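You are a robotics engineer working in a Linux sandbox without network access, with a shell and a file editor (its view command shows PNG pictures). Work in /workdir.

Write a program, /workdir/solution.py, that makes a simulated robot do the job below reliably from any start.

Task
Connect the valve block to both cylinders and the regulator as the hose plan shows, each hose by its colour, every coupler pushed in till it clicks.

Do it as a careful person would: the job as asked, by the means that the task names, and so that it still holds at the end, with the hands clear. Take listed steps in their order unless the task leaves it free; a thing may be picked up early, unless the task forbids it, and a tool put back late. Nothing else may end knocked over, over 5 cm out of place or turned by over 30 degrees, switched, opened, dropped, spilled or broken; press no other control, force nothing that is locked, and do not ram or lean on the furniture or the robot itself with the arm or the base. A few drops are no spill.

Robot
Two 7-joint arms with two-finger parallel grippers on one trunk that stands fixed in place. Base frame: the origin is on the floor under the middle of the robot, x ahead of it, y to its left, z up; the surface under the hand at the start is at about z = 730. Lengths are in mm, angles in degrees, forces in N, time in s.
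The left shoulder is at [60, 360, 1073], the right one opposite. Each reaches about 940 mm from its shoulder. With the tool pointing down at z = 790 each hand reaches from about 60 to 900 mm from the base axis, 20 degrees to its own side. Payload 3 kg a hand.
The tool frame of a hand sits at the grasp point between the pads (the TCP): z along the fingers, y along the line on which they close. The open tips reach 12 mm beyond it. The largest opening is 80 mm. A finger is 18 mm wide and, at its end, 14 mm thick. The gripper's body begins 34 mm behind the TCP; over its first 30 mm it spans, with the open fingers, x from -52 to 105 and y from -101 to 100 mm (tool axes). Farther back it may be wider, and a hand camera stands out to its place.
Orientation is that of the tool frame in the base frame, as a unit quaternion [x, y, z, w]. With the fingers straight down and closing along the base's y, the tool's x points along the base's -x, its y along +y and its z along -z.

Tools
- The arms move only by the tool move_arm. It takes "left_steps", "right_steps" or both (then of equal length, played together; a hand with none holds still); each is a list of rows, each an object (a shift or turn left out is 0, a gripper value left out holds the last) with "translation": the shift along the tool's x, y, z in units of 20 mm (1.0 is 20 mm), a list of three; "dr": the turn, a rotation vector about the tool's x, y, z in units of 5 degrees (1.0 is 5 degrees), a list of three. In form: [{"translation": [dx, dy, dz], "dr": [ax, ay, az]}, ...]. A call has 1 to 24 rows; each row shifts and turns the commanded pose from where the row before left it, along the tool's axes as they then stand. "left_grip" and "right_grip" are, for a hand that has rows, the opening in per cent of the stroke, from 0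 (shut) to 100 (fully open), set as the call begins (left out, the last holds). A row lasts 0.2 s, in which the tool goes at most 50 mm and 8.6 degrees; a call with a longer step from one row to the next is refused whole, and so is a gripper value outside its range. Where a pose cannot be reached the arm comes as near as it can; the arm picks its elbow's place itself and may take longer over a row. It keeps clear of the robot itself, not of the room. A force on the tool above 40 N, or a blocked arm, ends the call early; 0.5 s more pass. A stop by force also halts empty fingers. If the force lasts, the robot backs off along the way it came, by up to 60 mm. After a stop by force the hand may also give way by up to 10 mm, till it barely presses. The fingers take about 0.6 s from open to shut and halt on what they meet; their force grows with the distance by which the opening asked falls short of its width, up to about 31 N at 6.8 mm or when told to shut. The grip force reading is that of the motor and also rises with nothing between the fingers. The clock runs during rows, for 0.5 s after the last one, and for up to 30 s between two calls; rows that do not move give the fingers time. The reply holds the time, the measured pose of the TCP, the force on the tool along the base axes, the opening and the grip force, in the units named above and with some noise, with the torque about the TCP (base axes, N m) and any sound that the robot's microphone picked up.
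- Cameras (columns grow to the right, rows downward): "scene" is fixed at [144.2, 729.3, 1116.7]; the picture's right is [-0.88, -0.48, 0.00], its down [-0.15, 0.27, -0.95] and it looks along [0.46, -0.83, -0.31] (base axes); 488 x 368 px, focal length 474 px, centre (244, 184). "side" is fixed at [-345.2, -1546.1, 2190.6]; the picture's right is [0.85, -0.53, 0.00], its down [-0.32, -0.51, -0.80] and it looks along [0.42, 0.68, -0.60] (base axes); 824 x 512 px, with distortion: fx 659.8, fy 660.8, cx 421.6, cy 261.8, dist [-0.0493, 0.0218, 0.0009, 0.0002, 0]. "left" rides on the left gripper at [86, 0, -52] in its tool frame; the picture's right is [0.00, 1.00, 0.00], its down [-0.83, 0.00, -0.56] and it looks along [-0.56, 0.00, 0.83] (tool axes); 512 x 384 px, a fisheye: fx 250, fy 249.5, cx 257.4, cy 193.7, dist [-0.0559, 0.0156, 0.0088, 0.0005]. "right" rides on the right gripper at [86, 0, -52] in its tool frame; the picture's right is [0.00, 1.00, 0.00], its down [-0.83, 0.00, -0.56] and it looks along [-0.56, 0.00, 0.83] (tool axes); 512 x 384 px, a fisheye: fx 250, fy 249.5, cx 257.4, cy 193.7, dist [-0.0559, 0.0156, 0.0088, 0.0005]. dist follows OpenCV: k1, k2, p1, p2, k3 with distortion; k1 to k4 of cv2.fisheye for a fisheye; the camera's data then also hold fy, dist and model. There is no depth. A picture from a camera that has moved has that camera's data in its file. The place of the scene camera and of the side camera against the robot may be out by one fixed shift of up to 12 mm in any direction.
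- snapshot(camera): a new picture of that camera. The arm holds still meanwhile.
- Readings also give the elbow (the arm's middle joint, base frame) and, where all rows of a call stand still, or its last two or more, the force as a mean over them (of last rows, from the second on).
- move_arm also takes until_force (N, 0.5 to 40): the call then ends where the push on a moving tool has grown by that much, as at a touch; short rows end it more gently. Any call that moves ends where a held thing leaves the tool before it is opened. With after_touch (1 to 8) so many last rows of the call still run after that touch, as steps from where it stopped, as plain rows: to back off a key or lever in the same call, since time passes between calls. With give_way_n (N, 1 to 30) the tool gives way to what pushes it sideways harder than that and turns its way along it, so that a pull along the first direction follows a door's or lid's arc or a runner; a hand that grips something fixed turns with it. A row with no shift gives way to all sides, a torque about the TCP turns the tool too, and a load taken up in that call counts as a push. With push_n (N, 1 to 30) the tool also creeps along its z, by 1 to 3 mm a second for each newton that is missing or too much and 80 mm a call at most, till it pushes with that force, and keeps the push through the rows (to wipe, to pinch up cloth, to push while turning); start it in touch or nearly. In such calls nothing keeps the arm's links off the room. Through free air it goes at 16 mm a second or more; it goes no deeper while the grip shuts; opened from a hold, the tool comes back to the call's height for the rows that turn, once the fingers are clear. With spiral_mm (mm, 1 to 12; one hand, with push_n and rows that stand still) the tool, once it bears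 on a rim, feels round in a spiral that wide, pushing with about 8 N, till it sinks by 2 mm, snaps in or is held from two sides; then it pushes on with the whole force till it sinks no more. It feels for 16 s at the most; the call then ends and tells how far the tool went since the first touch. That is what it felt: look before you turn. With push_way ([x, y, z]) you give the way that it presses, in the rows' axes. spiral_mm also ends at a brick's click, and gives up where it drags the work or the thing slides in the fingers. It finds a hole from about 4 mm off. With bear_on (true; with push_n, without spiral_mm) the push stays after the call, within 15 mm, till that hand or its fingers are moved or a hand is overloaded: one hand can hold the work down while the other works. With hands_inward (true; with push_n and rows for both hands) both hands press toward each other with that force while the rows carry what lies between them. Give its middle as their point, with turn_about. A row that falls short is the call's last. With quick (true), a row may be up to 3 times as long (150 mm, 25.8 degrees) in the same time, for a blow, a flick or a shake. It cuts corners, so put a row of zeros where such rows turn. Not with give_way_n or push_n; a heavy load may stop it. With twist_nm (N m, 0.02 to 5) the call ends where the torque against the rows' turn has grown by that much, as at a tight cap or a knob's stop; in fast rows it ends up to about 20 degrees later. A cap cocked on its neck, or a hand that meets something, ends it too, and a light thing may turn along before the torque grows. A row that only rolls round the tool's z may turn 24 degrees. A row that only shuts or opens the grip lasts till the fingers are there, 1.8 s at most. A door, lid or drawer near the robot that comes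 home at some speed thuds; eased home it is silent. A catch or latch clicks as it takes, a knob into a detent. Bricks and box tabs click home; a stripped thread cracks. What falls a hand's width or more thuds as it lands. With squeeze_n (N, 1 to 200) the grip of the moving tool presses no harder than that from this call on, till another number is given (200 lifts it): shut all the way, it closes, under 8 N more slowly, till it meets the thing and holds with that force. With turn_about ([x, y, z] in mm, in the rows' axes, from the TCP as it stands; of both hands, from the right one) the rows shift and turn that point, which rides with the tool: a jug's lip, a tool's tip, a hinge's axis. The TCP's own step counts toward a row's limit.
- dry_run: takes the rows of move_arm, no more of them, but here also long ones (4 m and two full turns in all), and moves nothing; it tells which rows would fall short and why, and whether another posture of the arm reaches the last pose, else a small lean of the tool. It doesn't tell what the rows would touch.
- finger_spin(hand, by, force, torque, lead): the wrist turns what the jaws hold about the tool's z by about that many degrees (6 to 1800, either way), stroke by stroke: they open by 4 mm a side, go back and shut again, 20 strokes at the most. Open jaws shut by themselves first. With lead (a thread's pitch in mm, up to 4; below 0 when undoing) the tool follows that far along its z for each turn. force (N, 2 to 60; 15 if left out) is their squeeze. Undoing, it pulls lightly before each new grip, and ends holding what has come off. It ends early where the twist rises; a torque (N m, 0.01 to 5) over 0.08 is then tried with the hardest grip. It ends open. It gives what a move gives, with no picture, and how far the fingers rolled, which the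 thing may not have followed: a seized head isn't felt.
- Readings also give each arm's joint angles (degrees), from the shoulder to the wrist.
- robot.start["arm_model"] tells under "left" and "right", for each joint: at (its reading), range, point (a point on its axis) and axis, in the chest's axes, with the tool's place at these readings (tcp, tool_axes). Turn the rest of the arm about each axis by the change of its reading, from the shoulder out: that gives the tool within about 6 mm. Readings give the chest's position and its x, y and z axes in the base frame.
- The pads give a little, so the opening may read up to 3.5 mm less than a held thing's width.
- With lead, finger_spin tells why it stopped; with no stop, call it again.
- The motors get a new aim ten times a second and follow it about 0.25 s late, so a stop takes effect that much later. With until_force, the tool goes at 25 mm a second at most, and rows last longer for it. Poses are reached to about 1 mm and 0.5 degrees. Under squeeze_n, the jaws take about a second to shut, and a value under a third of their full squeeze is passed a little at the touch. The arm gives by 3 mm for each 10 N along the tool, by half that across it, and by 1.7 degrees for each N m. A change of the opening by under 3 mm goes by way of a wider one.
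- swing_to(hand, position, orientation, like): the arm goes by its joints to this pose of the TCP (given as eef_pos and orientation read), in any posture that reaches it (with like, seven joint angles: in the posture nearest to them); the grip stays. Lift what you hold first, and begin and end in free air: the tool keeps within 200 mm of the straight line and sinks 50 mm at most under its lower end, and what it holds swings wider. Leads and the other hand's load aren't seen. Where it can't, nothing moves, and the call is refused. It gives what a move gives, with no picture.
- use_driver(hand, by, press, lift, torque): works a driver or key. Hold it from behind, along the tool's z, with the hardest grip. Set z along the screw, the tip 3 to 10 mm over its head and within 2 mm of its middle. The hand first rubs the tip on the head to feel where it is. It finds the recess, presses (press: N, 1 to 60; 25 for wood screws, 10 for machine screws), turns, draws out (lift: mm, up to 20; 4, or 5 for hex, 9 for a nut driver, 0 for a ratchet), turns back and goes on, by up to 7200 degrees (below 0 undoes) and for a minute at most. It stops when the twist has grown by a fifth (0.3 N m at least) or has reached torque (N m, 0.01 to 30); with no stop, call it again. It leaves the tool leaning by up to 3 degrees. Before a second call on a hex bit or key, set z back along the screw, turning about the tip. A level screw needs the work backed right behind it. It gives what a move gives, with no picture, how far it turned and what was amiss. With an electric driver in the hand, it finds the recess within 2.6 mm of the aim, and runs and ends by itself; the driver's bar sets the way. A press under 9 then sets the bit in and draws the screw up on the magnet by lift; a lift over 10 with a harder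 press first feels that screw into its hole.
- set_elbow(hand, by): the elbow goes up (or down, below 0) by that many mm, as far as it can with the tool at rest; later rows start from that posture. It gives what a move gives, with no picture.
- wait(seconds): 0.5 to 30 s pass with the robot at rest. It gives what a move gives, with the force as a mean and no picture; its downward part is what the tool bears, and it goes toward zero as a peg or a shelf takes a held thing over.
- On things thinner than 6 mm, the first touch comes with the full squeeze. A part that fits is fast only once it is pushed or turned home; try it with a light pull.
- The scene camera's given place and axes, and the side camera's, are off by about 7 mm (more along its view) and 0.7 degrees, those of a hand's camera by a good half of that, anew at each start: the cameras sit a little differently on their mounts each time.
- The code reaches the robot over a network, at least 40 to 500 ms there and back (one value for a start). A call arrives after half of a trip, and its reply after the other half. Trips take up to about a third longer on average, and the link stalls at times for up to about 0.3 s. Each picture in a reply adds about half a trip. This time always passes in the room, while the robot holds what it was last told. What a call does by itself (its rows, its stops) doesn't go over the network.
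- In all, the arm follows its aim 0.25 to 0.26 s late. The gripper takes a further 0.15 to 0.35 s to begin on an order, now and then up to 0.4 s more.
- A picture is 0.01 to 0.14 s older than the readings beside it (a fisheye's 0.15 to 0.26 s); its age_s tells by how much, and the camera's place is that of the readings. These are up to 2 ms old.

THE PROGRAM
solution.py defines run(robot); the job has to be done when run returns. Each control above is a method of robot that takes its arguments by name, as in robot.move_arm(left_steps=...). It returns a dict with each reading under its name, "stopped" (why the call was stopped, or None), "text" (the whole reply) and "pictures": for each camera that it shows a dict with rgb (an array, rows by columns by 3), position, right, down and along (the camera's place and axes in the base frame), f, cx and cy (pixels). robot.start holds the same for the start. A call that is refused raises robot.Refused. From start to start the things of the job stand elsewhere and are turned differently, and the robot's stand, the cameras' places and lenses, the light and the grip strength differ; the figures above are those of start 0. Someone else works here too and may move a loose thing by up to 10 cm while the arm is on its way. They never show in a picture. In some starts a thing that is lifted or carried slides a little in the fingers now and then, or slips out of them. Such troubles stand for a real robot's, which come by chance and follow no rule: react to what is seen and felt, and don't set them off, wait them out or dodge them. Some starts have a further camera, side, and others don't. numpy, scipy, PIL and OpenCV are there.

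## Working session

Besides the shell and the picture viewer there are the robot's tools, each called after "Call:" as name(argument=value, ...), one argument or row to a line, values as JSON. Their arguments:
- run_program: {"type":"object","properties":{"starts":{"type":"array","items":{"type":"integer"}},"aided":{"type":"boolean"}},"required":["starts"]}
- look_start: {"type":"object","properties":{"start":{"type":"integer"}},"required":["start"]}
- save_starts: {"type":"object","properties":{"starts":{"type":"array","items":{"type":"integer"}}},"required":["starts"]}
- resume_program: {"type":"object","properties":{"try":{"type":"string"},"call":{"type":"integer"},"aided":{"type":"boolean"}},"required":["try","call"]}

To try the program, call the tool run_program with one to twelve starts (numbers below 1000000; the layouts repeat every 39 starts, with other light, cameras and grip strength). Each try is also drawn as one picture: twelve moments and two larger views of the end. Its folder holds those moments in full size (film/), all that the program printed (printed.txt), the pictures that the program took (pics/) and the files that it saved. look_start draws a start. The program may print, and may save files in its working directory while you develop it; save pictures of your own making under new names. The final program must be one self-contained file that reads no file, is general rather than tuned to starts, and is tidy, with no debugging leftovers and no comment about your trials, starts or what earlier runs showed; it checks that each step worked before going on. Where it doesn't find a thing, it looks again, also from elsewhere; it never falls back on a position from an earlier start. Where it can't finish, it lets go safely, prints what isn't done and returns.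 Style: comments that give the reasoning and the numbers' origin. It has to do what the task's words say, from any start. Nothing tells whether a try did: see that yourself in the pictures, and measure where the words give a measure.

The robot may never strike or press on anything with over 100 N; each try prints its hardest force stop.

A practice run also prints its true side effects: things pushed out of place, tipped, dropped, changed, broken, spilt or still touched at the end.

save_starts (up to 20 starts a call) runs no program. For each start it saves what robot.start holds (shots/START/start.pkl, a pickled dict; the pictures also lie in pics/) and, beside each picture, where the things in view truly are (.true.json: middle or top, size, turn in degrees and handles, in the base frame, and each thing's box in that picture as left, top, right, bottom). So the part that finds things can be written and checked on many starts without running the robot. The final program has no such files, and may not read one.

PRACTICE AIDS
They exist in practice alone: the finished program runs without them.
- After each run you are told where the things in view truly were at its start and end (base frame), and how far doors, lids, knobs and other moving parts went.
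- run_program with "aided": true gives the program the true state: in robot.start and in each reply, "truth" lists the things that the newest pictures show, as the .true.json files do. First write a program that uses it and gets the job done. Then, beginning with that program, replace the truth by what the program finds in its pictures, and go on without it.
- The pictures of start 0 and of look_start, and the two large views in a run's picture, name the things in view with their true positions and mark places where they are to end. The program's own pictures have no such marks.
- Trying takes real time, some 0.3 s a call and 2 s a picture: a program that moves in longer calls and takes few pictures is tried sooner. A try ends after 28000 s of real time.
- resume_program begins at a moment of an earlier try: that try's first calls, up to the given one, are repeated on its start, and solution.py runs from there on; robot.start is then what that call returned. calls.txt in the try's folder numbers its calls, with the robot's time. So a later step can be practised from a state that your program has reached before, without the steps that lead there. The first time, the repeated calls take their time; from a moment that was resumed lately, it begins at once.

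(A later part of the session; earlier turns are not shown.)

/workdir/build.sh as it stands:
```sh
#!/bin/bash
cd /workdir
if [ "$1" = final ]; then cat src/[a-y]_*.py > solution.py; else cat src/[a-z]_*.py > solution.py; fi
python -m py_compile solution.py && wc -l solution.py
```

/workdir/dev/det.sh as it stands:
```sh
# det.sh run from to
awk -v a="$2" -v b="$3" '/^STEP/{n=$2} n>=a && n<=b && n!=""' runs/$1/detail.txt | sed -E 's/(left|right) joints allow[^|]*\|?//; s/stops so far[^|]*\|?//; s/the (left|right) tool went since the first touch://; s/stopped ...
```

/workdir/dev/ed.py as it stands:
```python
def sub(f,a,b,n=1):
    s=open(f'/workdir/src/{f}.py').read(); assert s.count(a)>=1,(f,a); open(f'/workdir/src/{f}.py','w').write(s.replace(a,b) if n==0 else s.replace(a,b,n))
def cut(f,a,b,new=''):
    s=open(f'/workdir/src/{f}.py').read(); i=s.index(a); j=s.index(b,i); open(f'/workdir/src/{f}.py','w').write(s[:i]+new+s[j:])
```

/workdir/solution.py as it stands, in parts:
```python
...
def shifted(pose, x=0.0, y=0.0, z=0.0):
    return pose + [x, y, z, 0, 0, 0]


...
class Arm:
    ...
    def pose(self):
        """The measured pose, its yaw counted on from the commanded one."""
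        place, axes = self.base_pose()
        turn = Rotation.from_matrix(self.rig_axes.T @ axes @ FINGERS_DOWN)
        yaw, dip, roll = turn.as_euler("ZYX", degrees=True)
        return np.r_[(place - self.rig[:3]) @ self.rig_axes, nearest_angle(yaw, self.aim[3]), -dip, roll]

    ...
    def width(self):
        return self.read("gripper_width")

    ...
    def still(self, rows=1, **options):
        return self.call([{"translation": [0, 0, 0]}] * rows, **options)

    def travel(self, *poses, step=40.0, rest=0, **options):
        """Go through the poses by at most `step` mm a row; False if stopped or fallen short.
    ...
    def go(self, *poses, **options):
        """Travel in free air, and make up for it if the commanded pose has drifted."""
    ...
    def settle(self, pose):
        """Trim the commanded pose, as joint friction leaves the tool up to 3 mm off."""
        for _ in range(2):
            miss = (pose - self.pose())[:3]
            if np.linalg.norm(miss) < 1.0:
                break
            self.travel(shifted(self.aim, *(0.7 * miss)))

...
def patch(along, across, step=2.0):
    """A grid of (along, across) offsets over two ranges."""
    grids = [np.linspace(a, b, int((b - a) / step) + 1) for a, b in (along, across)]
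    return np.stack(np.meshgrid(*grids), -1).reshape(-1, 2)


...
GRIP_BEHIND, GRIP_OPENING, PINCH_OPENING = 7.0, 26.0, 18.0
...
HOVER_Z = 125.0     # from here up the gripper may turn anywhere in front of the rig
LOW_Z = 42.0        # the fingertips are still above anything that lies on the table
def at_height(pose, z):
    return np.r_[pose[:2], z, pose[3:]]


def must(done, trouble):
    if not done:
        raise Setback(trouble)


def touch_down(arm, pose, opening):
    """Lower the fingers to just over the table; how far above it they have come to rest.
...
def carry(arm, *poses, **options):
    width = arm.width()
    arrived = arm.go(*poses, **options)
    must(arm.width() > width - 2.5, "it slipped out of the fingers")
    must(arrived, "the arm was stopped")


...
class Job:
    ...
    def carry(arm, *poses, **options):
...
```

```bash
cd /workdir && cp solution.py old/sol_019.py && python - <<'EOF'
import sys; sys.path.insert(0,'dev')
from ed import sub, cut
sub('a_head', "# A coupler along its axis, from the middle of its coloured hexagon (15 across flats).", "# A coupler along its axis, from the middle of its coloured hexagon.")
sub('a_head', "# the height of its axis as it lies on a flat", "# the height of its axis as it lies on the table")
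cut('h_planner', "OUTLINE = np.array(", "\n\ndef table_pose", '''OUTLINE = np.vstack([np.insert(patch(ahead, aside, 7), 2, behind, 1) for ahead, aside, behind in (
    ((-18, 18), (-101, 101), 34),       # bar
    ((24, 52), (-18, 18), 44),          # bump on its back
    ((-105, -45), (-30, 30), 43),       # camera
    ((-9, 9), (-14, 14), -12),          # fingertips
)])
''')
sub('i_hands', '''LOW_Z = 42.0        # the fingertips are still above anything that lies on the table
''', '''LOW_Z = 42.0        # the fingertips are still above anything that lies on the table
# A gripped coupler reads 15.6 or, rolled on its side, 13.8; a hose reads 5 and two hoses 11.
COUPLER_WIDTHS, HOSE_WIDTHS = (12.5, 18.0), (2.5, 8.0)
''')
cut('i_hands', "def touch_down(", "def carry(", '''def touch_down(arm, pose, opening, on_hose=False):
    """Lower the fingers to just over the table or, with on_hose, at least to a hose's top.

    They keep off the table, as the stiff arm jolts when they close while touching it.
    """
    def height():
        return arm.pose()[2] - pose[2]

    must(arm.go(at_height(pose, HOVER_Z), opening=opening), "the arm didn't get there")
    must(arm.go(at_height(pose, LOW_Z), step=20), "the way down is blocked")
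    arm.settle(at_height(pose, LOW_Z))
    for _ in range(2):      # the first stop may be for a hose that gives way
        if arm.travel(shifted(arm.aim, z=4 - height()), step=5, until_force=5):
            arm.travel(shifted(arm.aim, z=1.5 - height()), step=1, until_force=3)
            break
    must(height() < (8 if on_hose else 3.8), "something lies under the fingers")


def grip(arm, widths):
    arm.still(4, opening=0)
    must(widths[0] < arm.width() < widths[1], "the fingers didn't close on it alone")


''')
sub('i_hands', "must(arm.width() > width - 2.5, ", "must(arm.width() > 0.7 * width, ")
sub('i_hands', '''    must(touch_down(arm, start, 0) < 8, "the fingers didn't get down behind the hose")
    arm.travel(shifted(arm.pose(), z=1.5))
    drawn = arm.travel(shifted(finish, z=1.5), step=5, until_force=12)
''', '''    touch_down(arm, start, 0, on_hose=True)
    drawn = arm.travel(shifted(finish, z=2), step=5, until_force=12)
''')
sub('i_hands', '''    must(touch_down(arm, start, step.opening) < (3 if pinch else 8), "something lies under the fingers")
    grip(arm, *((2.5, 8) if pinch else (12.5, 18.5)))
''', '''    touch_down(arm, start, step.opening, on_hose=not pinch)
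    grip(arm, HOSE_WIDTHS if pinch else COUPLER_WIDTHS)
''')
sub('i_hands', '''    must(touch_down(arm, start, GRIP_OPENING) < 3, "something lies under the fingers")
    grip(arm, 14.3, 17.5)
''', '''    touch_down(arm, start, GRIP_OPENING)
    grip(arm, COUPLER_WIDTHS)
''')
sub('i_hands', "grip(arm, 13, 18.5)", "grip(arm, COUPLER_WIDTHS)")
sub('i_hands', "        if arm.width() > 2.5:\n", "        if arm.width() > HOSE_WIDTHS[0]:        # put back whatever is still held\n")
sub('i_hands', 'must(arm.width() > 12, "it slipped', 'must(arm.width() > HOSE_WIDTHS[1] + 3, "it slipped')
EOF
grep -h -A9 "^STEP.*rake" runs/019*/detail.txt | grep -B1 "until_force': 12" | sed -E 's/(left|right) joints allow[^|]*\|?//; s/ j \[[^]]*\]//' | cut -c1-130 | grep -v '^--' | head -44
```

```text
     383.4 r 1 {} None [-37.7, -267.2, 16.7, -0.1, 21.8, 0.0] F [-0.7, -0.2, -0.4] w 0.2  head pan, tilt: [-12.4, 47.8]
     388.5 r 22 {'until_force': 12} None [-144.3, -267.7, 17.4, -0.2, 21.9, 0.1] F [1.1, 0.2, 2.1] w 0.2  head pan, tilt: [-12.4, 
     574.1 r 1 {} None [-34.5, -59.8, 18.3, -0.3, 22.1, -0.2] F [0.5, -0.5, 0.5] w 0.0  head pan, tilt: [-12.4, 47.8]
     579.2 r 22 {'until_force': 12} None [-142.5, -59.6, 18.4, -0.2, 22.1, -0.2] F [1.8, -0.4, 3.2] w 0.0  head pan, tilt: [-12.4,
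     436.0 l 1 {} None [-14.8, 146.7, 17.0, 0.0, 21.7, 0.4] F [0.0, -0.1, -0.3] w 0.0  stops so far: 1
     441.3 l 24 {'until_force': 12} None [-133.7, 147.9, 16.2, -0.0, 21.8, 0.1] F [0.2, -0.4, -0.3] w 0.0  stops so far: 1
     442.3 l 2 {'until_force': 12} None [-142.6, 147.6, 16.0, -0.0, 21.7, 0.1] F [-0.0, 0.8, 0.1] w 0.0  stops so far: 1
     443.0 l 1 {} None [-6.8, 134.2, 17.1, 0.1, 21.9, -0.0] F [0.3, 1.0, -0.1] w 0.1 
     448.4 l 24 {'until_force': 12} None [-124.7, 133.8, 17.0, -0.1, 22.0, 0.1] F [2.0, 0.1, 3.1] w 0.1 
     449.8 l 4 {'until_force': 12} None [-144.7, 132.9, 17.1, 0.1, 22.0, -0.0] F [0.8, 0.6, 3.1] w 0.1 
     452.1 l 1 {} None [-67.8, 128.1, 16.8, -0.4, 22.0, -0.1] F [-0.4, -0.0, -0.3] w 0.1 
     456.2 l 16 {'until_force': 12} None [-144.9, 129.2, 16.6, -0.4, 22.0, -0.1] F [0.5, -0.1, 0.6] w 0.1 
     535.9 r 1 {} None [-35.5, -271.5, 18.1, 0.1, 21.8, 0.2] F [0.2, -0.4, -0.3] w 0.5 
     541.3 r 22 {'until_force': 12} None [-145.5, -271.8, 18.1, 0.2, 22.0, 0.2] F [2.3, -0.2, 4.1] w 0.5 
     328.7 r 1 {} None [-64.6, -316.4, 16.2, -0.1, 22.0, 0.2] F [-0.4, -0.6, 0.0] w 0.0 
     332.7 r 17 {'until_force': 12} None [-145.8, -315.3, 17.4, -0.1, 22.1, 0.2] F [1.8, -0.3, 3.2] w 0.0 
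     446.2 l 1 {} None [-20.4, 148.6, 16.3, 0.0, 21.9, 0.5] F [0.0, 0.1, -0.4] w 0.0 
     451.6 l 24 {'until_force': 12} None [-135.5, 147.9, 16.4, 0.0, 21.9, 0.5] F [-0.3, -0.7, 0.6] w 0.0 
     452.6 l 2 {'until_force': 12} None [-145.6, 148.0, 16.6, 0.0, 21.9, 0.5] F [0.4, 0.6, -0.2] w 0.0 
     371.6 r 1 {} None [-51.9, -115.1, 19.6, 0.2, 22.0, 0.1] F [0.1, 0.6, 0.2] w 0.0 
     376.3 r 20 {'until_force': 12} None [-148.7, -114.0, 20.4, 0.1, 22.1, 0.2] F [1.4, -0.5, 4.7] w 0.0 
     491.8 l 1 {} None [-10.1, 133.4, 17.5, 0.1, 21.9, 0.1] F [0.8, -0.4, -0.3] w 0.0 
     497.3 l 24 {'until_force': 12} None [-125.3, 132.0, 18.4, 0.1, 22.0, 0.1] F [-0.2, -0.2, 0.5] w 0.0 
     498.7 l 4 {'until_force': 12} None [-145.7, 131.7, 18.5, 0.1, 22.0, 0.1] F [0.3, -0.6, -0.5] w 0.0 
     528.6 r 1 {} None [-31.5, -199.1, 16.7, -0.2, 21.9, 0.2] F [-0.2, -0.7, 0.1] w 0.0 
     533.8 r 23 {'until_force': 12} None [-144.2, -199.8, 16.8, -0.2, 22.0, 0.0] F [1.6, 0.5, 1.8] w 0.0 
     446.8 r 1 {} None [-10.3, -333.8, 18.3, -0.4, 21.9, -0.1] F [0.7, 0.2, 0.3] w 0.0 
     452.2 r 24 {'until_force': 12} None [-128.5, -332.2, 17.3, -0.4, 22.0, -0.1] F [0.8, 0.3, 2.4] w 0.0 
     453.5 r 3 {'until_force': 12} None [-143.0, -332.8, 17.5, -0.5, 22.0, -0.1] F [1.1, 0.2, 2.8] w 0.0 
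     488.2 r 1 {} None [-38.1, -33.4, 16.2, 0.1, 22.3, 0.1] F [-0.1, 0.7, -0.3] w 0.2 
     493.2 r 22 {'until_force': 12} None [-146.0, -34.6, 16.3, -0.2, 22.3, 0.2] F [0.7, 0.2, 3.6] w 0.2 
     435.4 l 1 {} None [-16.7, 146.8, 14.6, 0.2, 21.7, -0.1] F [0.5, 0.6, 0.4] w 0.0 
     440.9 l 24 {'until_force': 12} None [-133.9, 147.3, 15.5, 0.2, 21.8, -0.3] F [0.1, 0.1, 1.1] w 0.0 
     442.1 l 3 {'until_force': 12} None [-147.4, 146.7, 16.1, 0.3, 21.8, -0.3] F [0.3, 0.9, -1.1] w 0.0 
     448.3 l 1 {} None [-50.6, 145.8, 17.1, 0.1, 21.9, 0.2] F [-0.8, -0.1, -0.2] w 0.0 
     452.8 l 19 {'until_force': 12} None [-144.4, 145.1, 16.7, 0.1, 21.9, 0.2] F [1.6, -0.4, 3.6] w 0.0 
     472.5 l 1 {} None [-29.8, 195.7, 16.9, -0.2, 22.0, 0.2] F [-0.5, 1.1, -0.6] w 0.0 
     478.1 l 24 {'until_force': 12} None [-146.6, 196.6, 16.8, -0.2, 22.0, 0.2] F [-0.1, -0.1, 0.0] w 0.0 
     405.1 r 1 {} None [-31.4, -151.6, 17.0, -0.3, 21.9, 0.1] F [-0.5, 0.7, 0.1] w 0.0 
     410.4 r 23 {'until_force': 12} None [-146.1, -152.6, 16.0, -0.3, 21.9, 0.1] F [-0.2, -0.4, 0.8] w 0.0 
     548.2 l 1 {} None [-51.4, 184.2, 16.1, 0.2, 21.7, -0.0] F [-0.3, 0.9, 0.5] w 0.0  stops so far: 1, the hardest at 40 N
     552.8 l 19 {'until_force': 12} None [-145.6, 183.8, 15.5, 0.2, 21.7, -0.1] F [1.3, -1.0, 2.2] w 0.0  stops so far: 1, the har
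     636.4 r 1 {} None [-35.1, -36.6, 18.9, -0.0, 22.1, 0.0] F [0.0, -0.7, -1.1] w 0.0  stops so far: 1, the hardest at 40 N
     641.6 r 22 {'until_force': 12} None [-143.8, -37.1, 19.8, -0.0, 22.3, 0.0] F [0.6, -0.3, 2.6] w 0.0  stops so far: 1, the har
```

```bash
cd /workdir && python - <<'EOF'
import sys; sys.path.insert(0,'dev')
from ed import sub, cut
sub('i_hands', 'HOSE_WIDTHS[1] + 3, "it slipped', 'HOSE_WIDTHS[1], "it slipped')
EOF
./build.sh final; for r in 019_start27 019_start13; do python dev/equiv.py old/sol_pre_tidy.py solution.py $r | cut -c1-400 & done; wait; ./build.sh; sed -n 1,95p src/i_hands.py
```

```text
1263 solution.py
019_start13 23 differences 0
019_start27 8 ('shift', 0, 'left', 5.14, [[-90.81, 140.67, 12.5, -112.8, 0.0, 0.0], [-99.51, 126.06, 97.5, -112.8, 0.0, 0.0], [-153.69, 155.01, 97.5, -105.14, 0.0, 0.0], [-212.64, 173.91, 97.5, -97.49, 0.0, 0.0], [-274.5, 182.0, 97.5, -89.83, 0.0, 0.0], [-274.55, 199.0, 12.5, -89.83, 0.0, 0.0]]) ('shift', 0, 'right', 6.89, [[-124.87, 79.58, 12.5, 60.0, 0.0, 0.0], [-133.68, 65.03, 97.5, 60.0, 0.0, 
019_start27 9 ('shift', 0, 'left', 5.584, [[-91.7, 137.64, 12.5, -113.4, 0.0, 0.0], [-100.42, 123.05, 97.5, -113.4, 0.0, 0.0], [-154.44, 151.34, 97.5, -105.53, 0.0, 0.0], [-213.03, 169.57, 97.5, -97.65, 0.0, 0.0], [-274.32, 177.0, 97.5, -89.78, 0.0, 0.0], [-274.38, 194.0, 12.5, -89.78, 0.0, 0.0]]) ('shift', 0, 'right', 6.899, [[-123.5, 80.99, 12.5, 57.8, 0.0, 0.0], [-132.31, 66.45, 97.5, 57.8, 0.0
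019_start27 25 differences 2
1351 solution.py


# ---------------------------------------------------------------------------- doing a step

HOVER_Z = 125.0     # from here up the gripper may turn anywhere in front of the rig
LOW_Z = 42.0        # the fingertips are still above anything that lies on the table
# A gripped coupler reads 15.6 or, rolled on its side, 13.8; a hose reads 5 and two hoses 11.
COUPLER_WIDTHS, HOSE_WIDTHS = (12.5, 18.0), (2.5, 8.0)


def at_height(pose, z):
    return np.r_[pose[:2], z, pose[3:]]


def must(done, trouble):
    if not done:
        raise Setback(trouble)


def touch_down(arm, pose, opening, on_hose=False):
    """Lower the fingers to just over the table or, with on_hose, at least to a hose's top.

    They keep off the table, as the stiff arm jolts when they close while touching it.
    """
    def height():
        return arm.pose()[2] - pose[2]

    must(arm.go(at_height(pose, HOVER_Z), opening=opening), "the arm didn't get there")
    must(arm.go(at_height(pose, LOW_Z), step=20), "the way down is blocked")
    arm.settle(at_height(pose, LOW_Z))
    for _ in range(2):      # the first stop may be for a hose that gives way
        if arm.travel(shifted(arm.aim, z=4 - height()), step=5, until_force=5):
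            arm.travel(shifted(arm.aim, z=1.5 - height()), step=1, until_force=3)
            break
    must(height() < (8 if on_hose else 3.8), "something lies under the fingers")


def grip(arm, widths):
    arm.still(4, opening=0)
    must(widths[0] < arm.width() < widths[1], "the fingers didn't close on it alone")


def carry(arm, *poses, **options):
    width = arm.width()
    arrived = arm.go(*poses, **options)
    must(arm.width() > 0.7 * width, "it slipped out of the fingers")
    must(arrived, "the arm was stopped")


def lay_down(arm, pose):
    """Lower what is held to a pose on the table, or till it rests on something."""
    arm.travel(at_height(pose, min(arm.aim[2], LOW_Z)), step=15)
    arm.travel(shifted(pose, z=2.5), step=5, until_force=5)


def let_go(arm):
    """Open wide enough for any hose between the fingers to pass, and go straight up."""
    arm.still(3, opening=max(22, arm.width() + 6))
    arm.aim = arm.pose()
    arm.travel(shifted(arm.aim, z=25), step=12)
    arm.travel(at_height(arm.aim, max(arm.aim[2], 150)), step=30)


def rake(job, step):
    arm, (start, finish) = step.arm, step.way
    touch_down(arm, start, 0, on_hose=True)
    drawn = arm.travel(shifted(finish, z=2), step=5, until_force=12)
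    arm.travel(shifted(arm.aim, x=5, z=6))      # upward, or the leaning fingertips would dig in
    must(drawn, "the hose is caught")


def shift(job, step):
    arm, (start, *aloft, finish) = step.arm, step.way
    pinch = step.opening == PINCH_OPENING
    touch_down(arm, start, step.opening, on_hose=not pinch)
    grip(arm, HOSE_WIDTHS if pinch else COUPLER_WIDTHS)
    # Among plugged hoses a tug could draw out a coupler, which takes 30 N.
    care = {"until_force": 8, "step": 5} if job.filled.any() and start[0] > LANES[-1] - 20 else {"step": 18}
    try:
        carry(arm, *aloft, **care)
    except Setback:
        finish = at_height(arm.aim, start[2])
        raise
    finally:
        lay_down(arm, finish)


def plug(job, step):
    arm, (start, seat) = step.arm, step.way
    touch_down(arm, start, GRIP_OPENING)
    grip(arm, COUPLER_WIDTHS)
    seat = shifted(seat, z=arm.pose()[2] - start[2])
    # High up the hose passes over the earlier loops instead of pushing them.
    before = at_height(shifted(seat, x=-60), HOVER_Z)
    try:
```

Call:
run_program(
  starts=[17,29,30,32,35,36,38,41,78,83,92,98],
)

```text
start 17: the program ran to its end; ended at 1155 s after 619 calls; force stops 0; side effects: none; picture: runs/020_start17/film.png
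truly, at the start (base frame, mm): red air hose middle [560.0, -29.0, 734.0]; red coupler middle [560.0, 228.0, 737.0], turned 0.0 degrees; red coupler middle [560.0, -287.0, 737.0], turned 180.0 degrees; yellow air hose middle [447.0, -75.0, 734.0]; yellow coupler middle [448.0, 183.0, 737.0], turned 0.0 degrees; yellow coupler middle [445.0, -332.0, 737.0], turned 180.0 degrees; green air hose middle [683.0, 19.0, 734.0]; green coupler middle [679.0, 276.0, 737.0], turned 1.0 degrees; green coupler middle [686.0, -239.0, 737.0], turned -179.0 degrees; black air hose middle [641.0, -186.0, 734.0]; black coupler middle [662.0, 71.0, 737.0], turned -4.0 degrees; black coupler middle [618.0, -442.0, 737.0], turned 175.0 degrees; blue air hose middle [599.0, -72.0, 734.0]; blue coupler middle [605.0, 185.0, 737.0], turned -1.0 degrees; blue coupler middle [593.0, -329.0, 737.0], turned 179.0 degrees
truly, at the end (base frame, mm): red air hose middle [567.0, 125.0, 753.0]; red coupler middle [698.0, 171.0, 775.0], turned -90.0 degrees; red coupler middle [698.0, 61.0, 775.0], turned -90.0 degrees; yellow air hose middle [572.0, -79.0, 754.0]; yellow coupler middle [699.0, 21.0, 775.0], turned -90.0 degrees; yellow coupler middle [698.0, -189.0, 775.0], turned -90.0 degrees; green air hose middle [588.0, 139.0, 751.0]; green coupler middle [699.0, 291.0, 775.0], turned -90.0 degrees; green coupler middle [698.0, -19.0, 775.0], turned -90.0 degrees; black air hose middle [576.0, -185.0, 753.0]; black coupler middle [698.0, -59.0, 775.0], turned -80.0 degrees; black coupler middle [698.0, -309.0, 775.0], turned -90.0 degrees; blue air hose middle [591.0, -259.0, 758.0]; blue coupler middle [698.0, -99.0, 775.0], turned -90.0 degrees; blue coupler middle [698.0, -424.0,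 775.0], turned -90.0 degrees; steel rest block middle [270.0, -820.0, 772.0], turned -90.0 degrees
0sy 1sy 2sr 3sr 4sb 5sb 6rk 7sk 8sk 9rg 10sg 11sg 12pg+[2,1,2] 13pg+[0,1,2] 14pk+[2,0,2] 15sk 16pkNO[-2,1,-2]+[-1,0,0] 17pb+[-1,1,0] 18pb+[0,0,3] 19pr+[-1,0,1] 20pr+[1,0,2] 21py+[-2,0,1] 22sy 23py+[0,1,2] c0:0.5 c1:0.5 c2:1.0 c3:0.5 c4:0.0 c5:-1.0 c6:0.0 c7:0.0 c8:-0.5 c9:0.5 All ten couplers are home in their ports.

start 29: the program ran to its end; ended at 1204 s after 629 calls; force stops 0; side effects: none; picture: runs/020_start29/film.png
truly, at the start (base frame, mm): red air hose middle [616.0, 74.0, 736.0]; red coupler middle [542.0, 319.0, 737.0], turned 10.0 degrees; red coupler middle [694.0, -170.0, 738.0], turned -167.0 degrees; yellow air hose middle [502.0, -195.0, 734.0]; yellow coupler middle [462.0, 59.0, 737.0], turned 9.0 degrees; yellow coupler middle [541.0, -450.0, 737.0], turned -171.0 degrees; green air hose middle [649.0, -20.0, 734.0]; green coupler middle [632.0, 237.0, 737.0], turned 4.0 degrees; green coupler middle [665.0, -277.0, 738.0], turned -173.0 degrees; black air hose middle [553.0, -140.0, 734.0]; black coupler middle [521.0, 115.0, 737.0], turned 7.0 degrees; black coupler middle [585.0, -396.0, 737.0], turned -173.0 degrees; blue air hose middle [670.0, -116.0, 734.0]; blue coupler middle [693.0, 141.0, 737.0], turned -5.0 degrees; blue coupler middle [647.0, -372.0, 737.0], turned 177.0 degrees; hose plan middle [897.0, -130.0, 898.0], turned -89.0 degrees
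truly, at the end (base frame, mm): red air hose middle [567.0, 125.0, 754.0]; red coupler middle [698.0, 171.0, 775.0], turned -90.0 degrees; red coupler middle [698.0, 61.0, 775.0], turned -90.0 degrees; yellow air hose middle [572.0, -80.0, 753.0]; yellow coupler middle [698.0, 21.0, 775.0], turned -90.0 degrees; yellow coupler middle [698.0, -189.0, 775.0], turned -90.0 degrees; green air hose middle [589.0, 138.0, 751.0]; green coupler middle [699.0, 291.0, 775.0], turned -90.0 degrees; green coupler middle [698.0, -19.0, 775.0], turned -90.0 degrees; black air hose middle [577.0, -179.0, 752.0]; black coupler middle [698.0, -59.0, 775.0], turned -90.0 degrees; black coupler middle [698.0, -309.0, 775.0], turned -90.0 degrees; blue air hose middle [592.0, -259.0, 752.0]; blue coupler middle [698.0, -99.0, 775.0], turned -90.0 degrees; blue coupler middle [698.0, -424.0, 775.0], turned -90.0 degrees; steel rest block middle [270.0, -820.0, 772.0], turned -90.0 degrees
0sy 1sy 2sk 3sk 4sr 5sr 6rg 7sg 8sg 9rb 10sb 11sb 12pb+[-1,0,1] 13sb 14pb+[0,0,3] 15pg+[1,0,1] 16sg 17pg+[1,0,2] 18pr+[-1,0,2] 19sr 20pr+[0,0,2] 21pk+[0,0,1] 22pk+[-2,0,2] 23py+[-1,0,2] 24py+[-1,0,2] c0:0.5 c1:0.5 c2:0.0 c3:0.5 c4:0.5 c5:0.0 c6:0.0 c7:0.5 c8:0.0 c9:-0.5 All ten couplers are home in their ports.

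start 30: the program ran to its end; ended at 1304 s after 649 calls; force stops 0; side effects: none; picture: runs/020_start30/film.png
truly, at the start (base frame, mm): red air hose middle [620.0, 81.0, 734.0]; red coupler middle [679.0, 332.0, 737.0], turned -13.0 degrees; red coupler middle [561.0, -170.0, 737.0], turned 167.0 degrees; yellow air hose middle [498.0, 18.0, 734.0]; yellow coupler middle [541.0, 272.0, 737.0], turned -9.0 degrees; yellow coupler middle [452.0, -236.0, 737.0], turned 172.0 degrees; green air hose middle [639.0, -132.0, 735.0]; green coupler middle [679.0, 122.0, 738.0], turned -7.0 degrees; green coupler middle [606.0, -388.0, 737.0], turned 174.0 degrees; black air hose middle [477.0, -67.0, 736.0]; black coupler middle [430.0, 185.0, 737.0], turned 6.0 degrees; black coupler middle [534.0, -319.0, 738.0], turned -166.0 degrees; blue air hose middle [643.0, -33.0, 735.0]; blue coupler middle [674.0, 222.0, 737.0], turned -1.0 degrees; blue coupler middle [579.0, -281.0, 737.0], turned 161.0 degrees
truly, at the end (base frame, mm): red air hose middle [566.0, 121.0, 753.0]; red coupler middle [698.0, 171.0, 775.0], turned -90.0 degrees; red coupler middle [698.0, 61.0, 775.0], turned -90.0 degrees; yellow air hose middle [573.0, -79.0, 752.0]; yellow coupler middle [698.0, 21.0, 775.0], turned -90.0 degrees; yellow coupler middle [698.0, -189.0, 775.0], turned -90.0 degrees; green air hose middle [588.0, 139.0, 751.0]; green coupler middle [698.0, 290.0, 775.0], turned -88.0 degrees; green coupler middle [698.0, -19.0, 775.0], turned -90.0 degrees; black air hose middle [575.0, -182.0, 758.0]; black coupler middle [698.0, -59.0, 775.0], turned -90.0 degrees; black coupler middle [698.0, -309.0, 775.0], turned -90.0 degrees; blue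 air hose middle [592.0, -258.0, 752.0]; blue coupler middle [698.0, -99.0, 775.0], turned -90.0 degrees; blue coupler middle [698.0, -424.0, 775.0], turned -91.0 degrees; steel rest block middle [270.0, -820.0, 772.0], turned -90.0 degrees
0sk 1sk 2sy 3sy 4sr 5sr 6sb 7rb 8sb 9sg 10pg+[2,0,2] 11sg 12pg+[0,-1,2] 13sb 14pb+[1,0,2] 15sb 16pb+[-1,0,2] 17pr+[-1,-1,1] 18pr+[0,0,2] 19py+[1,0,3] 20sy 21py+[1,0,2] 22pk+[1,0,2] 23sk 24pk+[0,0,1] c0:0.0 c1:-0.5 c2:0.5 c3:0.5 c4:0.5 c5:-0.5 c6:0.5 c7:0.5 c8:0.0 c9:0.5 All ten couplers are home in their ports.

start 32: the program ran to its end; ended at 1379 s after 721 calls; force stops 0; side effects: none; picture: runs/020_start32/film.png
truly, at the start (base frame, mm): red air hose middle [568.0, -123.0, 734.0]; red coupler middle [563.0, 134.0, 737.0], turned 1.0 degrees; red coupler middle [574.0, -380.0, 737.0], turned -179.0 degrees; yellow air hose middle [451.0, -122.0, 734.0]; yellow coupler middle [467.0, 135.0, 737.0], turned -4.0 degrees; yellow coupler middle [435.0, -379.0, 737.0], turned 176.0 degrees; green air hose middle [668.0, -128.0, 734.0]; green coupler middle [692.0, 129.0, 737.0], turned -5.0 degrees; green coupler middle [644.0, -384.0, 737.0], turned 175.0 degrees; black air hose middle [525.0, -26.0, 734.0]; black coupler middle [534.0, 231.0, 737.0], turned -2.0 degrees; black coupler middle [516.0, -284.0, 737.0], turned 178.0 degrees; blue air hose middle [607.0, 42.0, 734.0]; blue coupler middle [602.0, 299.0, 737.0], turned 1.0 degrees; blue coupler middle [613.0, -216.0, 737.0], turned -179.0 degrees
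truly, at the end (base frame, mm): red air hose middle [567.0, 125.0, 754.0]; red coupler middle [698.0, 171.0, 775.0], turned -90.0 degrees; red coupler middle [698.0, 61.0, 775.0], turned -90.0 degrees; yellow air hose middle [572.0, -78.0, 753.0]; yellow coupler middle [698.0, 21.0, 775.0], turned -90.0 degrees; yellow coupler middle [698.0, -189.0, 775.0], turned -90.0 degrees; green air hose middle [588.0, 139.0, 751.0]; green coupler middle [699.0, 291.0, 775.0], turned -90.0 degrees; green coupler middle [698.0, -19.0, 775.0], turned -90.0 degrees; black air hose middle [577.0, -180.0, 752.0]; black coupler middle [698.0, -59.0, 775.0], turned -90.0 degrees; black coupler middle [698.0, -309.0, 775.0], turned -90.0 degrees; blue air hose middle [592.0, -259.0, 752.0]; blue coupler middle [698.0, -99.0, 775.0], turned -90.0 degrees; blue coupler middle [698.0, -424.0, 775.0], turned -91.0 degrees; steel rest block middle [270.0, -820.0, 772.0], turned -90.0 degrees
0sy 1sy 2sk 3sk 4sr 5sr 6sb 7sb 8rg 9sg 10sg 11pg+[0,0,2] 12pg+[1,0,1] 13pb+[1,0,2] 14sb 15pb+[-1,0,1] 16pr+[-1,-1,2] plug red: it is another hose's coupler
c2:None c2:None c2:None 17pr 18sr plug red: it is another hose's coupler
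c2:None c2:None c2:None 19pr 20sr 21pr+[0,0,2] 22pk+[1,0,1] 23pk+[0,0,0] 24py+[1,0,1] 25sy 26py+[-1,0,2] c0:0.0 c1:0.5 c2:0.0 c3:0.5 c4:0.5 c5:0.5 c6:0.0 c7:0.5 c8:0.0 c9:0.5 All ten couplers are home in their ports.

start 35: the program ran to its end; ended at 1269 s after 660 calls; force stops 0; side effects: none; picture: runs/020_start35/film.png
truly, at the start (base frame, mm): red air hose middle [650.0, -67.0, 734.0]; red coupler middle [608.0, 187.0, 737.0], turned 6.0 degrees; red coupler middle [693.0, -320.0, 737.0], turned -173.0 degrees; yellow air hose middle [461.0, -168.0, 734.0]; yellow coupler middle [443.0, 89.0, 737.0], turned 4.0 degrees; yellow coupler middle [480.0, -425.0, 737.0], turned -176.0 degrees; green air hose middle [639.0, -183.0, 735.0]; green coupler middle [675.0, 69.0, 738.0], turned -16.0 degrees; green coupler middle [660.0, -438.0, 737.0], turned -168.0 degrees; black air hose middle [514.0, -141.0, 734.0]; black coupler middle [510.0, 117.0, 737.0], turned 1.0 degrees; black coupler middle [519.0, -398.0, 737.0], turned -179.0 degrees; blue air hose middle [578.0, -180.0, 734.0]; blue coupler middle [591.0, 78.0, 737.0], turned -2.0 degrees; blue coupler middle [563.0, -437.0, 737.0], turned 177.0 degrees
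truly, at the end (base frame, mm): red air hose middle [567.0, 24.0, 752.0]; red coupler middle [698.0, 71.0, 775.0], turned -90.0 degrees; red coupler middle [698.0, -39.0, 775.0], turned -90.0 degrees; yellow air hose middle [572.0, -177.0, 757.0]; yellow coupler middle [698.0, -79.0, 775.0], turned -90.0 degrees; yellow coupler middle [698.0, -290.0, 775.0], turned -88.0 degrees; green air hose middle [586.0, 32.0, 759.0]; green coupler middle [698.0, 191.0, 775.0], turned 90.0 degrees; green coupler middle [698.0, -119.0, 775.0], turned 90.0 degrees; black air hose middle [577.0, -280.0, 752.0]; black coupler middle [698.0, -159.0, 775.0], turned -90.0 degrees; black coupler middle [698.0, -409.0, 775.0], turned -90.0 degrees; blue air hose middle [593.0, -359.0, 752.0]; blue coupler middle [698.0, -199.0, 775.0], turned -90.0 degrees; blue coupler middle [698.0, -524.0, 775.0], turned -90.0 degrees
0sy 1sy 2sk 3sk 4sb 5sb 6rg 7sg 8sg shift red: something lies under the fingers
9sr 10sr 11sr 12pr+[2,0,2] 13sr 14pr+[0,0,1] 15pg+[0,0,1] 16pg+[1,0,2] 17pb+[0,0,1] 18pb+[-1,0,2] 19pk+[1,0,3] 20pk+[1,0,2] 21py+[2,0,1] 22sy 23pyNO[-3,-1,0]+[-2,-1,2] c0:-0.5 c1:0.5 c2:-0.5 c3:-0.5 c4:0.0 c5:0.5 c6:0.0 c7:1.5 c8:0.5 c9:0.5 All ten couplers are home in their ports.

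start 36: the program ran to its end; ended at 1257 s after 665 calls; force stops 1, the hardest at 40 N; side effects: none; picture: runs/020_start36/film.png
truly, at the start (base frame, mm): red air hose middle [533.0, 4.0, 734.0]; red coupler middle [511.0, 261.0, 737.0], turned 5.0 degrees; red coupler middle [555.0, -252.0, 737.0], turned -175.0 degrees; yellow air hose middle [441.0, -90.0, 734.0]; yellow coupler middle [453.0, 167.0, 737.0], turned -3.0 degrees; yellow coupler middle [429.0, -347.0, 737.0], turned 177.0 degrees; green air hose middle [640.0, 22.0, 738.0]; green coupler middle [610.0, 278.0, 737.0], turned -175.0 degrees; green coupler middle [698.0, -228.0, 738.0], turned 20.0 degrees; black air hose middle [539.0, -107.0, 735.0]; black coupler middle [546.0, 150.0, 738.0], turned -3.0 degrees; black coupler middle [549.0, -365.0, 737.0], turned -175.0 degrees; blue air hose middle [654.0, -42.0, 734.0]; blue coupler middle [689.0, 213.0, 737.0], turned -2.0 degrees; blue coupler middle [595.0, -292.0, 737.0], turned 167.0 degrees; hose plan middle [906.0, -28.0, 898.0], turned -90.0 degrees
truly, at the end (base frame, mm): red air hose middle [567.0, 125.0, 754.0]; red coupler middle [698.0, 171.0, 775.0], turned -90.0 degrees; red coupler middle [698.0, 61.0, 775.0], turned -90.0 degrees; yellow air hose middle [572.0, -79.0, 754.0]; yellow coupler middle [698.0, 21.0, 775.0], turned -90.0 degrees; yellow coupler middle [698.0, -189.0, 774.0], turned -91.0 degrees; green air hose middle [589.0, 133.0, 756.0]; green coupler middle [699.0, 291.0, 775.0], turned 90.0 degrees; green coupler middle [698.0, -19.0, 775.0], turned 90.0 degrees; black air hose middle [577.0, -180.0, 752.0]; black coupler middle [698.0, -59.0, 775.0], turned -90.0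 degrees; black coupler middle [698.0, -309.0, 775.0], turned -90.0 degrees; blue air hose middle [592.0, -259.0, 753.0]; blue coupler middle [698.0, -99.0, 775.0], turned -90.0 degrees; blue coupler middle [698.0, -424.0, 775.0], turned -90.0 degrees; steel rest block middle [270.0, -820.0, 772.0], turned -90.0 degrees
0sy 1sy 2sk 3sk 4sr 5sr 6rg 7sg 8sg 9sb 10sb 11pb+[1,0,2] 12sb 13pb+[0,0,2] 14pg+[3,1,1] shift green: something lies under the fingers
15sg 16sg 17sg 18pgNO[-2,0,-3]+[-1,0,1] 19pr+[0,0,3] 20pr+[1,0,2] 21pk+[0,0,2] 22pk+[1,0,2] 23py+[1,0,3] 24sy 25py+[-1,0,2] c0:-1.0 c1:0.0 c2:-0.5 c3:-0.5 c4:-0.5 c5:-0.5 c6:-0.5 c7:1.0 c8:0.0 c9:0.5 All ten couplers are home in their ports.

start 38: the program ran to its end; ended at 1089 s after 588 calls; force stops 0; side effects: none; picture: runs/020_start38/film.png
truly, at the start (base frame, mm): red air hose middle [528.0, -50.0, 734.0]; red coupler middle [493.0, 205.0, 737.0], turned 8.0 degrees; red coupler middle [563.0, -305.0, 737.0], turned -172.0 degrees; yellow air hose middle [442.0, -140.0, 735.0]; yellow coupler middle [517.0, 102.0, 738.0], turned -29.0 degrees; yellow coupler middle [411.0, -394.0, 737.0], turned 174.0 degrees; green air hose middle [665.0, -61.0, 734.0]; green coupler middle [647.0, 196.0, 737.0], turned 4.0 degrees; green coupler middle [684.0, -317.0, 737.0], turned -176.0 degrees; black air hose middle [476.0, -52.0, 734.0]; black coupler middle [438.0, 203.0, 737.0], turned 7.0 degrees; black coupler middle [507.0, -307.0, 737.0], turned -173.0 degrees; blue air hose middle [612.0, -252.0, 734.0]; blue coupler middle [578.0, 3.0, 737.0], turned 8.0 degrees; blue coupler middle [647.0, -507.0, 737.0], turned -172.0 degrees
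truly, at the end (base frame, mm): red air hose middle [567.0, 25.0, 754.0]; red coupler middle [698.0, 71.0, 775.0], turned -90.0 degrees; red coupler middle [698.0, -39.0, 775.0], turned -90.0 degrees; yellow air hose middle [572.0, -179.0, 753.0]; yellow coupler middle [698.0, -79.0, 775.0], turned -90.0 degrees; yellow coupler middle [699.0, -289.0, 775.0], turned -90.0 degrees; green air hose middle [589.0, 38.0, 754.0]; green coupler middle [698.0, 191.0, 775.0], turned -90.0 degrees; green coupler middle [698.0, -119.0, 775.0], turned -91.0 degrees; black air hose middle [577.0, -279.0, 752.0]; black coupler middle [698.0, -159.0, 775.0], turned -90.0 degrees; black coupler middle [698.0, -409.0, 775.0], turned -90.0 degrees; blue air hose middle [592.0, -359.0, 752.0]; blue coupler middle [698.0, -199.0, 775.0], turned -90.0 degrees; blue coupler middle [698.0, -524.0, 775.0], turned -90.0 degrees
0sy 1sy 2sk 3sk 4sr 5sr 6sb 7sb 8rg 9sg 10sg 11pg+[1,0,2] 12pg+[1,1,0] 13pb+[1,0,1] 14pb+[1,0,2] 15pr+[2,0,1] 16pr+[0,-1,1] 17pk+[1,1,2] 18pk+[1,0,2] 19py+[1,0,1] 20sy 21py+[2,0,1] c0:0.5 c1:0.0 c2:-0.5 c3:0.5 c4:0.5 c5:0.0 c6:0.0 c7:0.0 c8:-0.5 c9:0.0 All ten couplers are home in their ports.

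start 41: the program ran to its end; ended at 1153 s after 619 calls; force stops 0; side effects: none; picture: runs/020_start41/film.png
truly, at the start (base frame, mm): red air hose middle [506.0, 8.0, 737.0]; red coupler middle [515.0, 263.0, 737.0], turned 6.0 degrees; red coupler middle [436.0, -234.0, 738.0], turned 155.0 degrees; yellow air hose middle [453.0, -83.0, 734.0]; yellow coupler middle [421.0, 173.0, 737.0], turned 7.0 degrees; yellow coupler middle [486.0, -338.0, 737.0], turned -173.0 degrees; green air hose middle [676.0, 55.0, 734.0]; green coupler middle [666.0, 312.0, 737.0], turned 1.0 degrees; green coupler middle [688.0, -202.0, 737.0], turned -177.0 degrees; black air hose middle [520.0, -43.0, 734.0]; black coupler middle [489.0, 212.0, 737.0], turned 7.0 degrees; black coupler middle [552.0, -299.0, 737.0], turned -173.0 degrees; blue air hose middle [632.0, -106.0, 734.0]; blue coupler middle [678.0, 147.0, 738.0], turned -12.0 degrees; blue coupler middle [596.0, -361.0, 737.0], turned 174.0 degrees
truly, at the end (base frame, mm): red air hose middle [567.0, 125.0, 754.0]; red coupler middle [698.0, 171.0, 775.0], turned -90.0 degrees; red coupler middle [698.0, 61.0, 775.0], turned -90.0 degrees; yellow air hose middle [572.0, -78.0, 754.0]; yellow coupler middle [698.0, 21.0, 775.0], turned -90.0 degrees; yellow coupler middle [698.0, -189.0, 775.0], turned -90.0 degrees; green air hose middle [589.0, 137.0, 754.0]; green coupler middle [699.0, 291.0, 775.0], turned -89.0 degrees; green coupler middle [698.0, -19.0, 775.0], turned -90.0 degrees; black air hose middle [577.0, -180.0, 752.0]; black coupler middle [698.0, -59.0, 775.0], turned -90.0 degrees; black coupler middle [698.0, -309.0, 775.0], turned -90.0 degrees; blue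 air hose middle [592.0, -259.0, 753.0]; blue coupler middle [698.0, -99.0, 775.0], turned -90.0 degrees; blue coupler middle [698.0, -424.0, 775.0], turned -90.0 degrees; steel rest block middle [270.0, -820.0, 772.0], turned -90.0 degrees
0sr 1sr 2sy 3sy 4sk 5sk 6sb 7sb 8sb 9rg 10sg 11sg 12pg+[0,0,2] 13pg+[2,1,2] 14pb+[0,0,2] 15pb+[0,-1,2] 16pk+[0,0,2] plug black: something lies under the fingers
c8:None c8:None c8:None 17pk 18sk 19pk+[-1,0,1] 20py+[1,0,3] 21py+[0,0,2] 22pr+[0,1,2] 23pr+[1,0,2] c0:-0.5 c1:0.0 c2:0.0 c3:0.5 c4:0.5 c5:0.0 c6:0.5 c7:1.0 c8:0.5 c9:0.5 All ten couplers are home in their ports.

start 78: the program ran to its end; ended at 1253 s after 642 calls; force stops 0; side effects: none; picture: runs/020_start78/film.png
truly, at the start (base frame, mm): red air hose middle [526.0, 22.0, 734.0]; red coupler middle [502.0, 278.0, 737.0], turned 5.0 degrees; red coupler middle [550.0, -234.0, 737.0], turned -175.0 degrees; yellow air hose middle [449.0, 23.0, 734.0]; yellow coupler middle [460.0, 280.0, 737.0], turned -2.0 degrees; yellow coupler middle [438.0, -235.0, 737.0], turned 178.0 degrees; green air hose middle [668.0, -117.0, 734.0]; green coupler middle [688.0, 140.0, 737.0], turned -4.0 degrees; green coupler middle [650.0, -374.0, 737.0], turned 178.0 degrees; black air hose middle [501.0, -86.0, 734.0]; black coupler middle [514.0, 171.0, 738.0], turned -5.0 degrees; black coupler middle [491.0, -343.0, 737.0], turned 177.0 degrees; blue air hose middle [631.0, 51.0, 735.0]; blue coupler middle [588.0, 304.0, 737.0], turned 9.0 degrees; blue coupler middle [697.0, -198.0, 738.0], turned -160.0 degrees
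truly, at the end (base frame, mm): red air hose middle [567.0, 125.0, 753.0]; red coupler middle [698.0, 171.0, 775.0], turned -90.0 degrees; red coupler middle [699.0, 61.0, 775.0], turned -90.0 degrees; yellow air hose middle [571.0, -80.0, 755.0]; yellow coupler middle [698.0, 21.0, 775.0], turned -90.0 degrees; yellow coupler middle [698.0, -189.0, 775.0], turned -91.0 degrees; green air hose middle [588.0, 139.0, 751.0]; green coupler middle [699.0, 291.0, 775.0], turned -90.0 degrees; green coupler middle [698.0, -19.0, 775.0], turned -90.0 degrees; black air hose middle [577.0, -181.0, 754.0]; black coupler middle [698.0, -59.0, 775.0], turned -89.0 degrees; black coupler middle [698.0, -309.0, 775.0], turned -91.0 degrees; blue air hose middle [591.0, -264.0, 758.0]; blue coupler middle [698.0, -99.0, 775.0], turned 90.0 degrees; blue coupler middle [698.0, -424.0, 775.0], turned 90.0 degrees; steel rest block middle [270.0, -820.0, 772.0], turned -90.0 degrees
0sy 1sy 2sk 3sk 4sr 5sr 6sb 7sb 8sb 9rg 10sg 11sg 12pg+[1,-1,4] 13pg+[1,0,2] 14pb+[0,0,1] 15sb 16pb+[1,0,2] 17pr+[0,0,1] 18pr+[1,0,2] 19pk+[1,0,0] 20sk 21pk+[0,0,1] 22py+[2,0,1] 23sy 24py+[-1,0,1] c0:0.0 c1:1.0 c2:0.0 c3:0.5 c4:1.5 c5:0.5 c6:-0.5 c7:1.5 c8:0.0 c9:0.0 All ten couplers are home in their ports.

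start 83: the program ran to its end; ended at 1319 s after 700 calls; force stops 0; side effects: none; picture: runs/020_start83/film.png
truly, at the start (base frame, mm): red air hose middle [550.0, 129.0, 734.0]; red coupler middle [547.0, 387.0, 737.0], turned 0.0 degrees; red coupler middle [564.0, -128.0, 737.0], turned -173.0 degrees; yellow air hose middle [486.0, -43.0, 735.0]; yellow coupler middle [434.0, 209.0, 737.0], turned 11.0 degrees; yellow coupler middle [537.0, -295.0, 737.0], turned -170.0 degrees; green air hose middle [645.0, 91.0, 734.0]; green coupler middle [633.0, 349.0, 737.0], turned 3.0 degrees; green coupler middle [656.0, -166.0, 737.0], turned -177.0 degrees; black air hose middle [508.0, 60.0, 734.0]; black coupler middle [510.0, 317.0, 737.0], turned -1.0 degrees; black coupler middle [504.0, -198.0, 737.0], turned -179.0 degrees; blue air hose middle [597.0, -1.0, 734.0]; blue coupler middle [610.0, 256.0, 737.0], turned -3.0 degrees; blue coupler middle [584.0, -258.0, 737.0], turned 177.0 degrees; hose plan middle [890.0, 68.0, 898.0], turned -84.0 degrees
truly, at the end (base frame, mm): red air hose middle [567.0, 226.0, 753.0]; red coupler middle [698.0, 271.0, 775.0], turned -90.0 degrees; red coupler middle [699.0, 161.0, 775.0], turned -90.0 degrees; yellow air hose middle [572.0, 22.0, 754.0]; yellow coupler middle [699.0, 121.0, 775.0], turned -90.0 degrees; yellow coupler middle [698.0, -89.0, 775.0], turned -90.0 degrees; green air hose middle [589.0, 238.0, 751.0]; green coupler middle [699.0, 391.0, 775.0], turned -90.0 degrees; green coupler middle [698.0, 81.0, 775.0], turned -90.0 degrees; black air hose middle [577.0, -80.0, 752.0]; black coupler middle [698.0, 41.0, 775.0], turned -90.0 degrees; black coupler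 middle [698.0, -209.0, 775.0], turned -90.0 degrees; blue air hose middle [592.0, -158.0, 752.0]; blue coupler middle [698.0, 1.0, 775.0], turned -90.0 degrees; blue coupler middle [698.0, -324.0, 775.0], turned -91.0 degrees; steel rest block middle [270.0, -720.0, 772.0], turned -90.0 degrees
0sy 1sy 2sk 3sk 4sr 5sr 6sb 7sb 8rg 9sg 10sg plug green: it is another hose's coupler
c0:None c0:None c0:None 11pg 12sg 13pg+[0,-1,1] 14sg 15pg+[0,-1,3] 16pb+[0,0,3] 17sb 18pb+[0,0,1] 19pr+[-2,-1,2] 20pr+[-1,-1,1] 21pk+[2,0,1] 22sk 23pk+[-1,0,2] 24py+[1,0,2] 25py+[-2,-1,3] c0:0.0 c1:0.5 c2:0.0 c3:1.0 c4:1.0 c5:1.0 c6:1.5 c7:0.0 c8:0.0 c9:0.0 All ten couplers are home in their ports.

start 92: the program ran to its end; ended at 1169 s after 594 calls; force stops 0; side effects: none; picture: runs/020_start92/film.png
truly, at the start (base frame, mm): red air hose middle [556.0, 125.0, 737.0]; red coupler middle [524.0, 381.0, 738.0], turned 12.0 degrees; red coupler middle [577.0, -131.0, 737.0], turned 180.0 degrees; yellow air hose middle [470.0, 48.0, 734.0]; yellow coupler middle [476.0, 306.0, 737.0], turned -1.0 degrees; yellow coupler middle [463.0, -209.0, 737.0], turned 178.0 degrees; green air hose middle [666.0, 134.0, 734.0]; green coupler middle [643.0, 390.0, 737.0], turned 5.0 degrees; green coupler middle [688.0, -123.0, 737.0], turned -175.0 degrees; black air hose middle [528.0, -11.0, 734.0]; black coupler middle [581.0, 233.0, 747.0], turned -25.0 degrees; black coupler middle [548.0, -265.0, 737.0], turned -168.0 degrees; blue air hose middle [587.0, 11.0, 734.0]; blue coupler middle [582.0, 268.0, 737.0], turned 1.0 degrees; blue coupler middle [592.0, -247.0, 737.0], turned -179.0 degrees; hose plan middle [888.0, -10.0, 898.0], turned -85.0 degrees
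truly, at the end (base frame, mm): red air hose middle [567.0, 223.0, 756.0]; red coupler middle [699.0, 271.0, 775.0], turned -90.0 degrees; red coupler middle [699.0, 161.0, 775.0], turned -90.0 degrees; yellow air hose middle [572.0, 18.0, 756.0]; yellow coupler middle [698.0, 121.0, 775.0], turned -90.0 degrees; yellow coupler middle [698.0, -89.0, 775.0], turned -90.0 degrees; green air hose middle [589.0, 237.0, 754.0]; green coupler middle [699.0, 391.0, 775.0], turned -89.0 degrees; green coupler middle [698.0, 81.0, 775.0], turned -91.0 degrees; black air hose middle [577.0, -81.0, 755.0]; black coupler middle [698.0, 41.0, 775.0], turned -90.0 degrees; black coupler middle [698.0, -209.0, 775.0], turned -90.0 degrees; blue air hose middle [592.0, -159.0, 752.0]; blue coupler middle [698.0, 1.0, 775.0], turned -90.0 degrees; blue coupler middle [698.0, -324.0, 775.0], turned -90.0 degrees; steel rest block middle [270.0, -720.0, 772.0], turned -90.0 degrees
0sy 1sy 2sr 3sr 4sk 5sk 6sb 7sb 8rg 9sg 10sg 11pg+[1,0,1] 12pg+[-1,0,1] 13pb+[-1,0,1] 14sb 15pb+[0,0,3] 16pk+[-2,0,0] 17pk+[0,0,2] 18pr+[1,0,2] 19pr+[1,0,2] 20py+[1,0,1] 21py+[-1,0,2] c0:0.5 c1:0.5 c2:0.0 c3:0.5 c4:0.0 c5:0.0 c6:0.0 c7:0.5 c8:0.5 c9:1.5 All ten couplers are home in their ports.

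start 98: the program ran to its end; ended at 1063 s after 570 calls; force stops 0; side effects: none; picture: runs/020_start98/film.png
truly, at the start (base frame, mm): red air hose middle [663.0, -161.0, 734.0]; red coupler middle [668.0, 96.0, 737.0], turned -1.0 degrees; red coupler middle [658.0, -419.0, 737.0], turned 179.0 degrees; yellow air hose middle [487.0, -215.0, 734.0]; yellow coupler middle [438.0, 37.0, 737.0], turned 11.0 degrees; yellow coupler middle [537.0, -468.0, 737.0], turned -169.0 degrees; green air hose middle [612.0, -40.0, 735.0]; green coupler middle [545.0, 208.0, 737.0], turned 15.0 degrees; green coupler middle [643.0, -292.0, 737.0], turned 177.0 degrees; black air hose middle [499.0, -86.0, 734.0]; black coupler middle [466.0, 169.0, 737.0], turned 7.0 degrees; black coupler middle [532.0, -342.0, 737.0], turned -173.0 degrees; blue air hose middle [602.0, -61.0, 734.0]; blue coupler middle [627.0, 195.0, 737.0], turned -1.0 degrees; blue coupler middle [579.0, -317.0, 737.0], turned -178.0 degrees
truly, at the end (base frame, mm): red air hose middle [567.0, 71.0, 752.0]; red coupler middle [698.0, 121.0, 775.0], turned -90.0 degrees; red coupler middle [698.0, 11.0, 775.0], turned -89.0 degrees; yellow air hose middle [572.0, -130.0, 756.0]; yellow coupler middle [698.0, -29.0, 775.0], turned -90.0 degrees; yellow coupler middle [698.0, -239.0, 775.0], turned -90.0 degrees; green air hose middle [586.0, 90.0, 759.0]; green coupler middle [699.0, 241.0, 775.0], turned -90.0 degrees; green coupler middle [698.0, -69.0, 775.0], turned -90.0 degrees; black air hose middle [577.0, -230.0, 752.0]; black coupler middle [698.0, -109.0, 775.0], turned -90.0 degrees; black coupler middle [698.0, -359.0, 775.0], turned -90.0 degrees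; blue air hose middle [592.0, -309.0, 752.0]; blue coupler middle [698.0, -149.0, 775.0], turned -90.0 degrees; blue coupler middle [698.0, -474.0, 775.0], turned -90.0 degrees; steel rest block middle [270.0, -870.0, 772.0], turned -90.0 degrees
0sy 1sy 2sk 3sk 4sg 5sg 6sb 7sb 8rr 9sr 10pr+[-1,0,1] 11pr+[2,0,3] 12pb+[0,0,2] 13pb+[0,0,4] 14pg+[0,0,1] 15pg+[3,0,2] 16pk+[0,0,3] 17pk+[2,0,2] 18py+[-2,0,2] 19py+[1,0,2] c0:0.5 c1:0.0 c2:-0.5 c3:0.0 c4:0.0 c5:0.0 c6:0.5 c7:1.0 c8:0.5 c9:0.5 All ten couplers are home in their ports.
```

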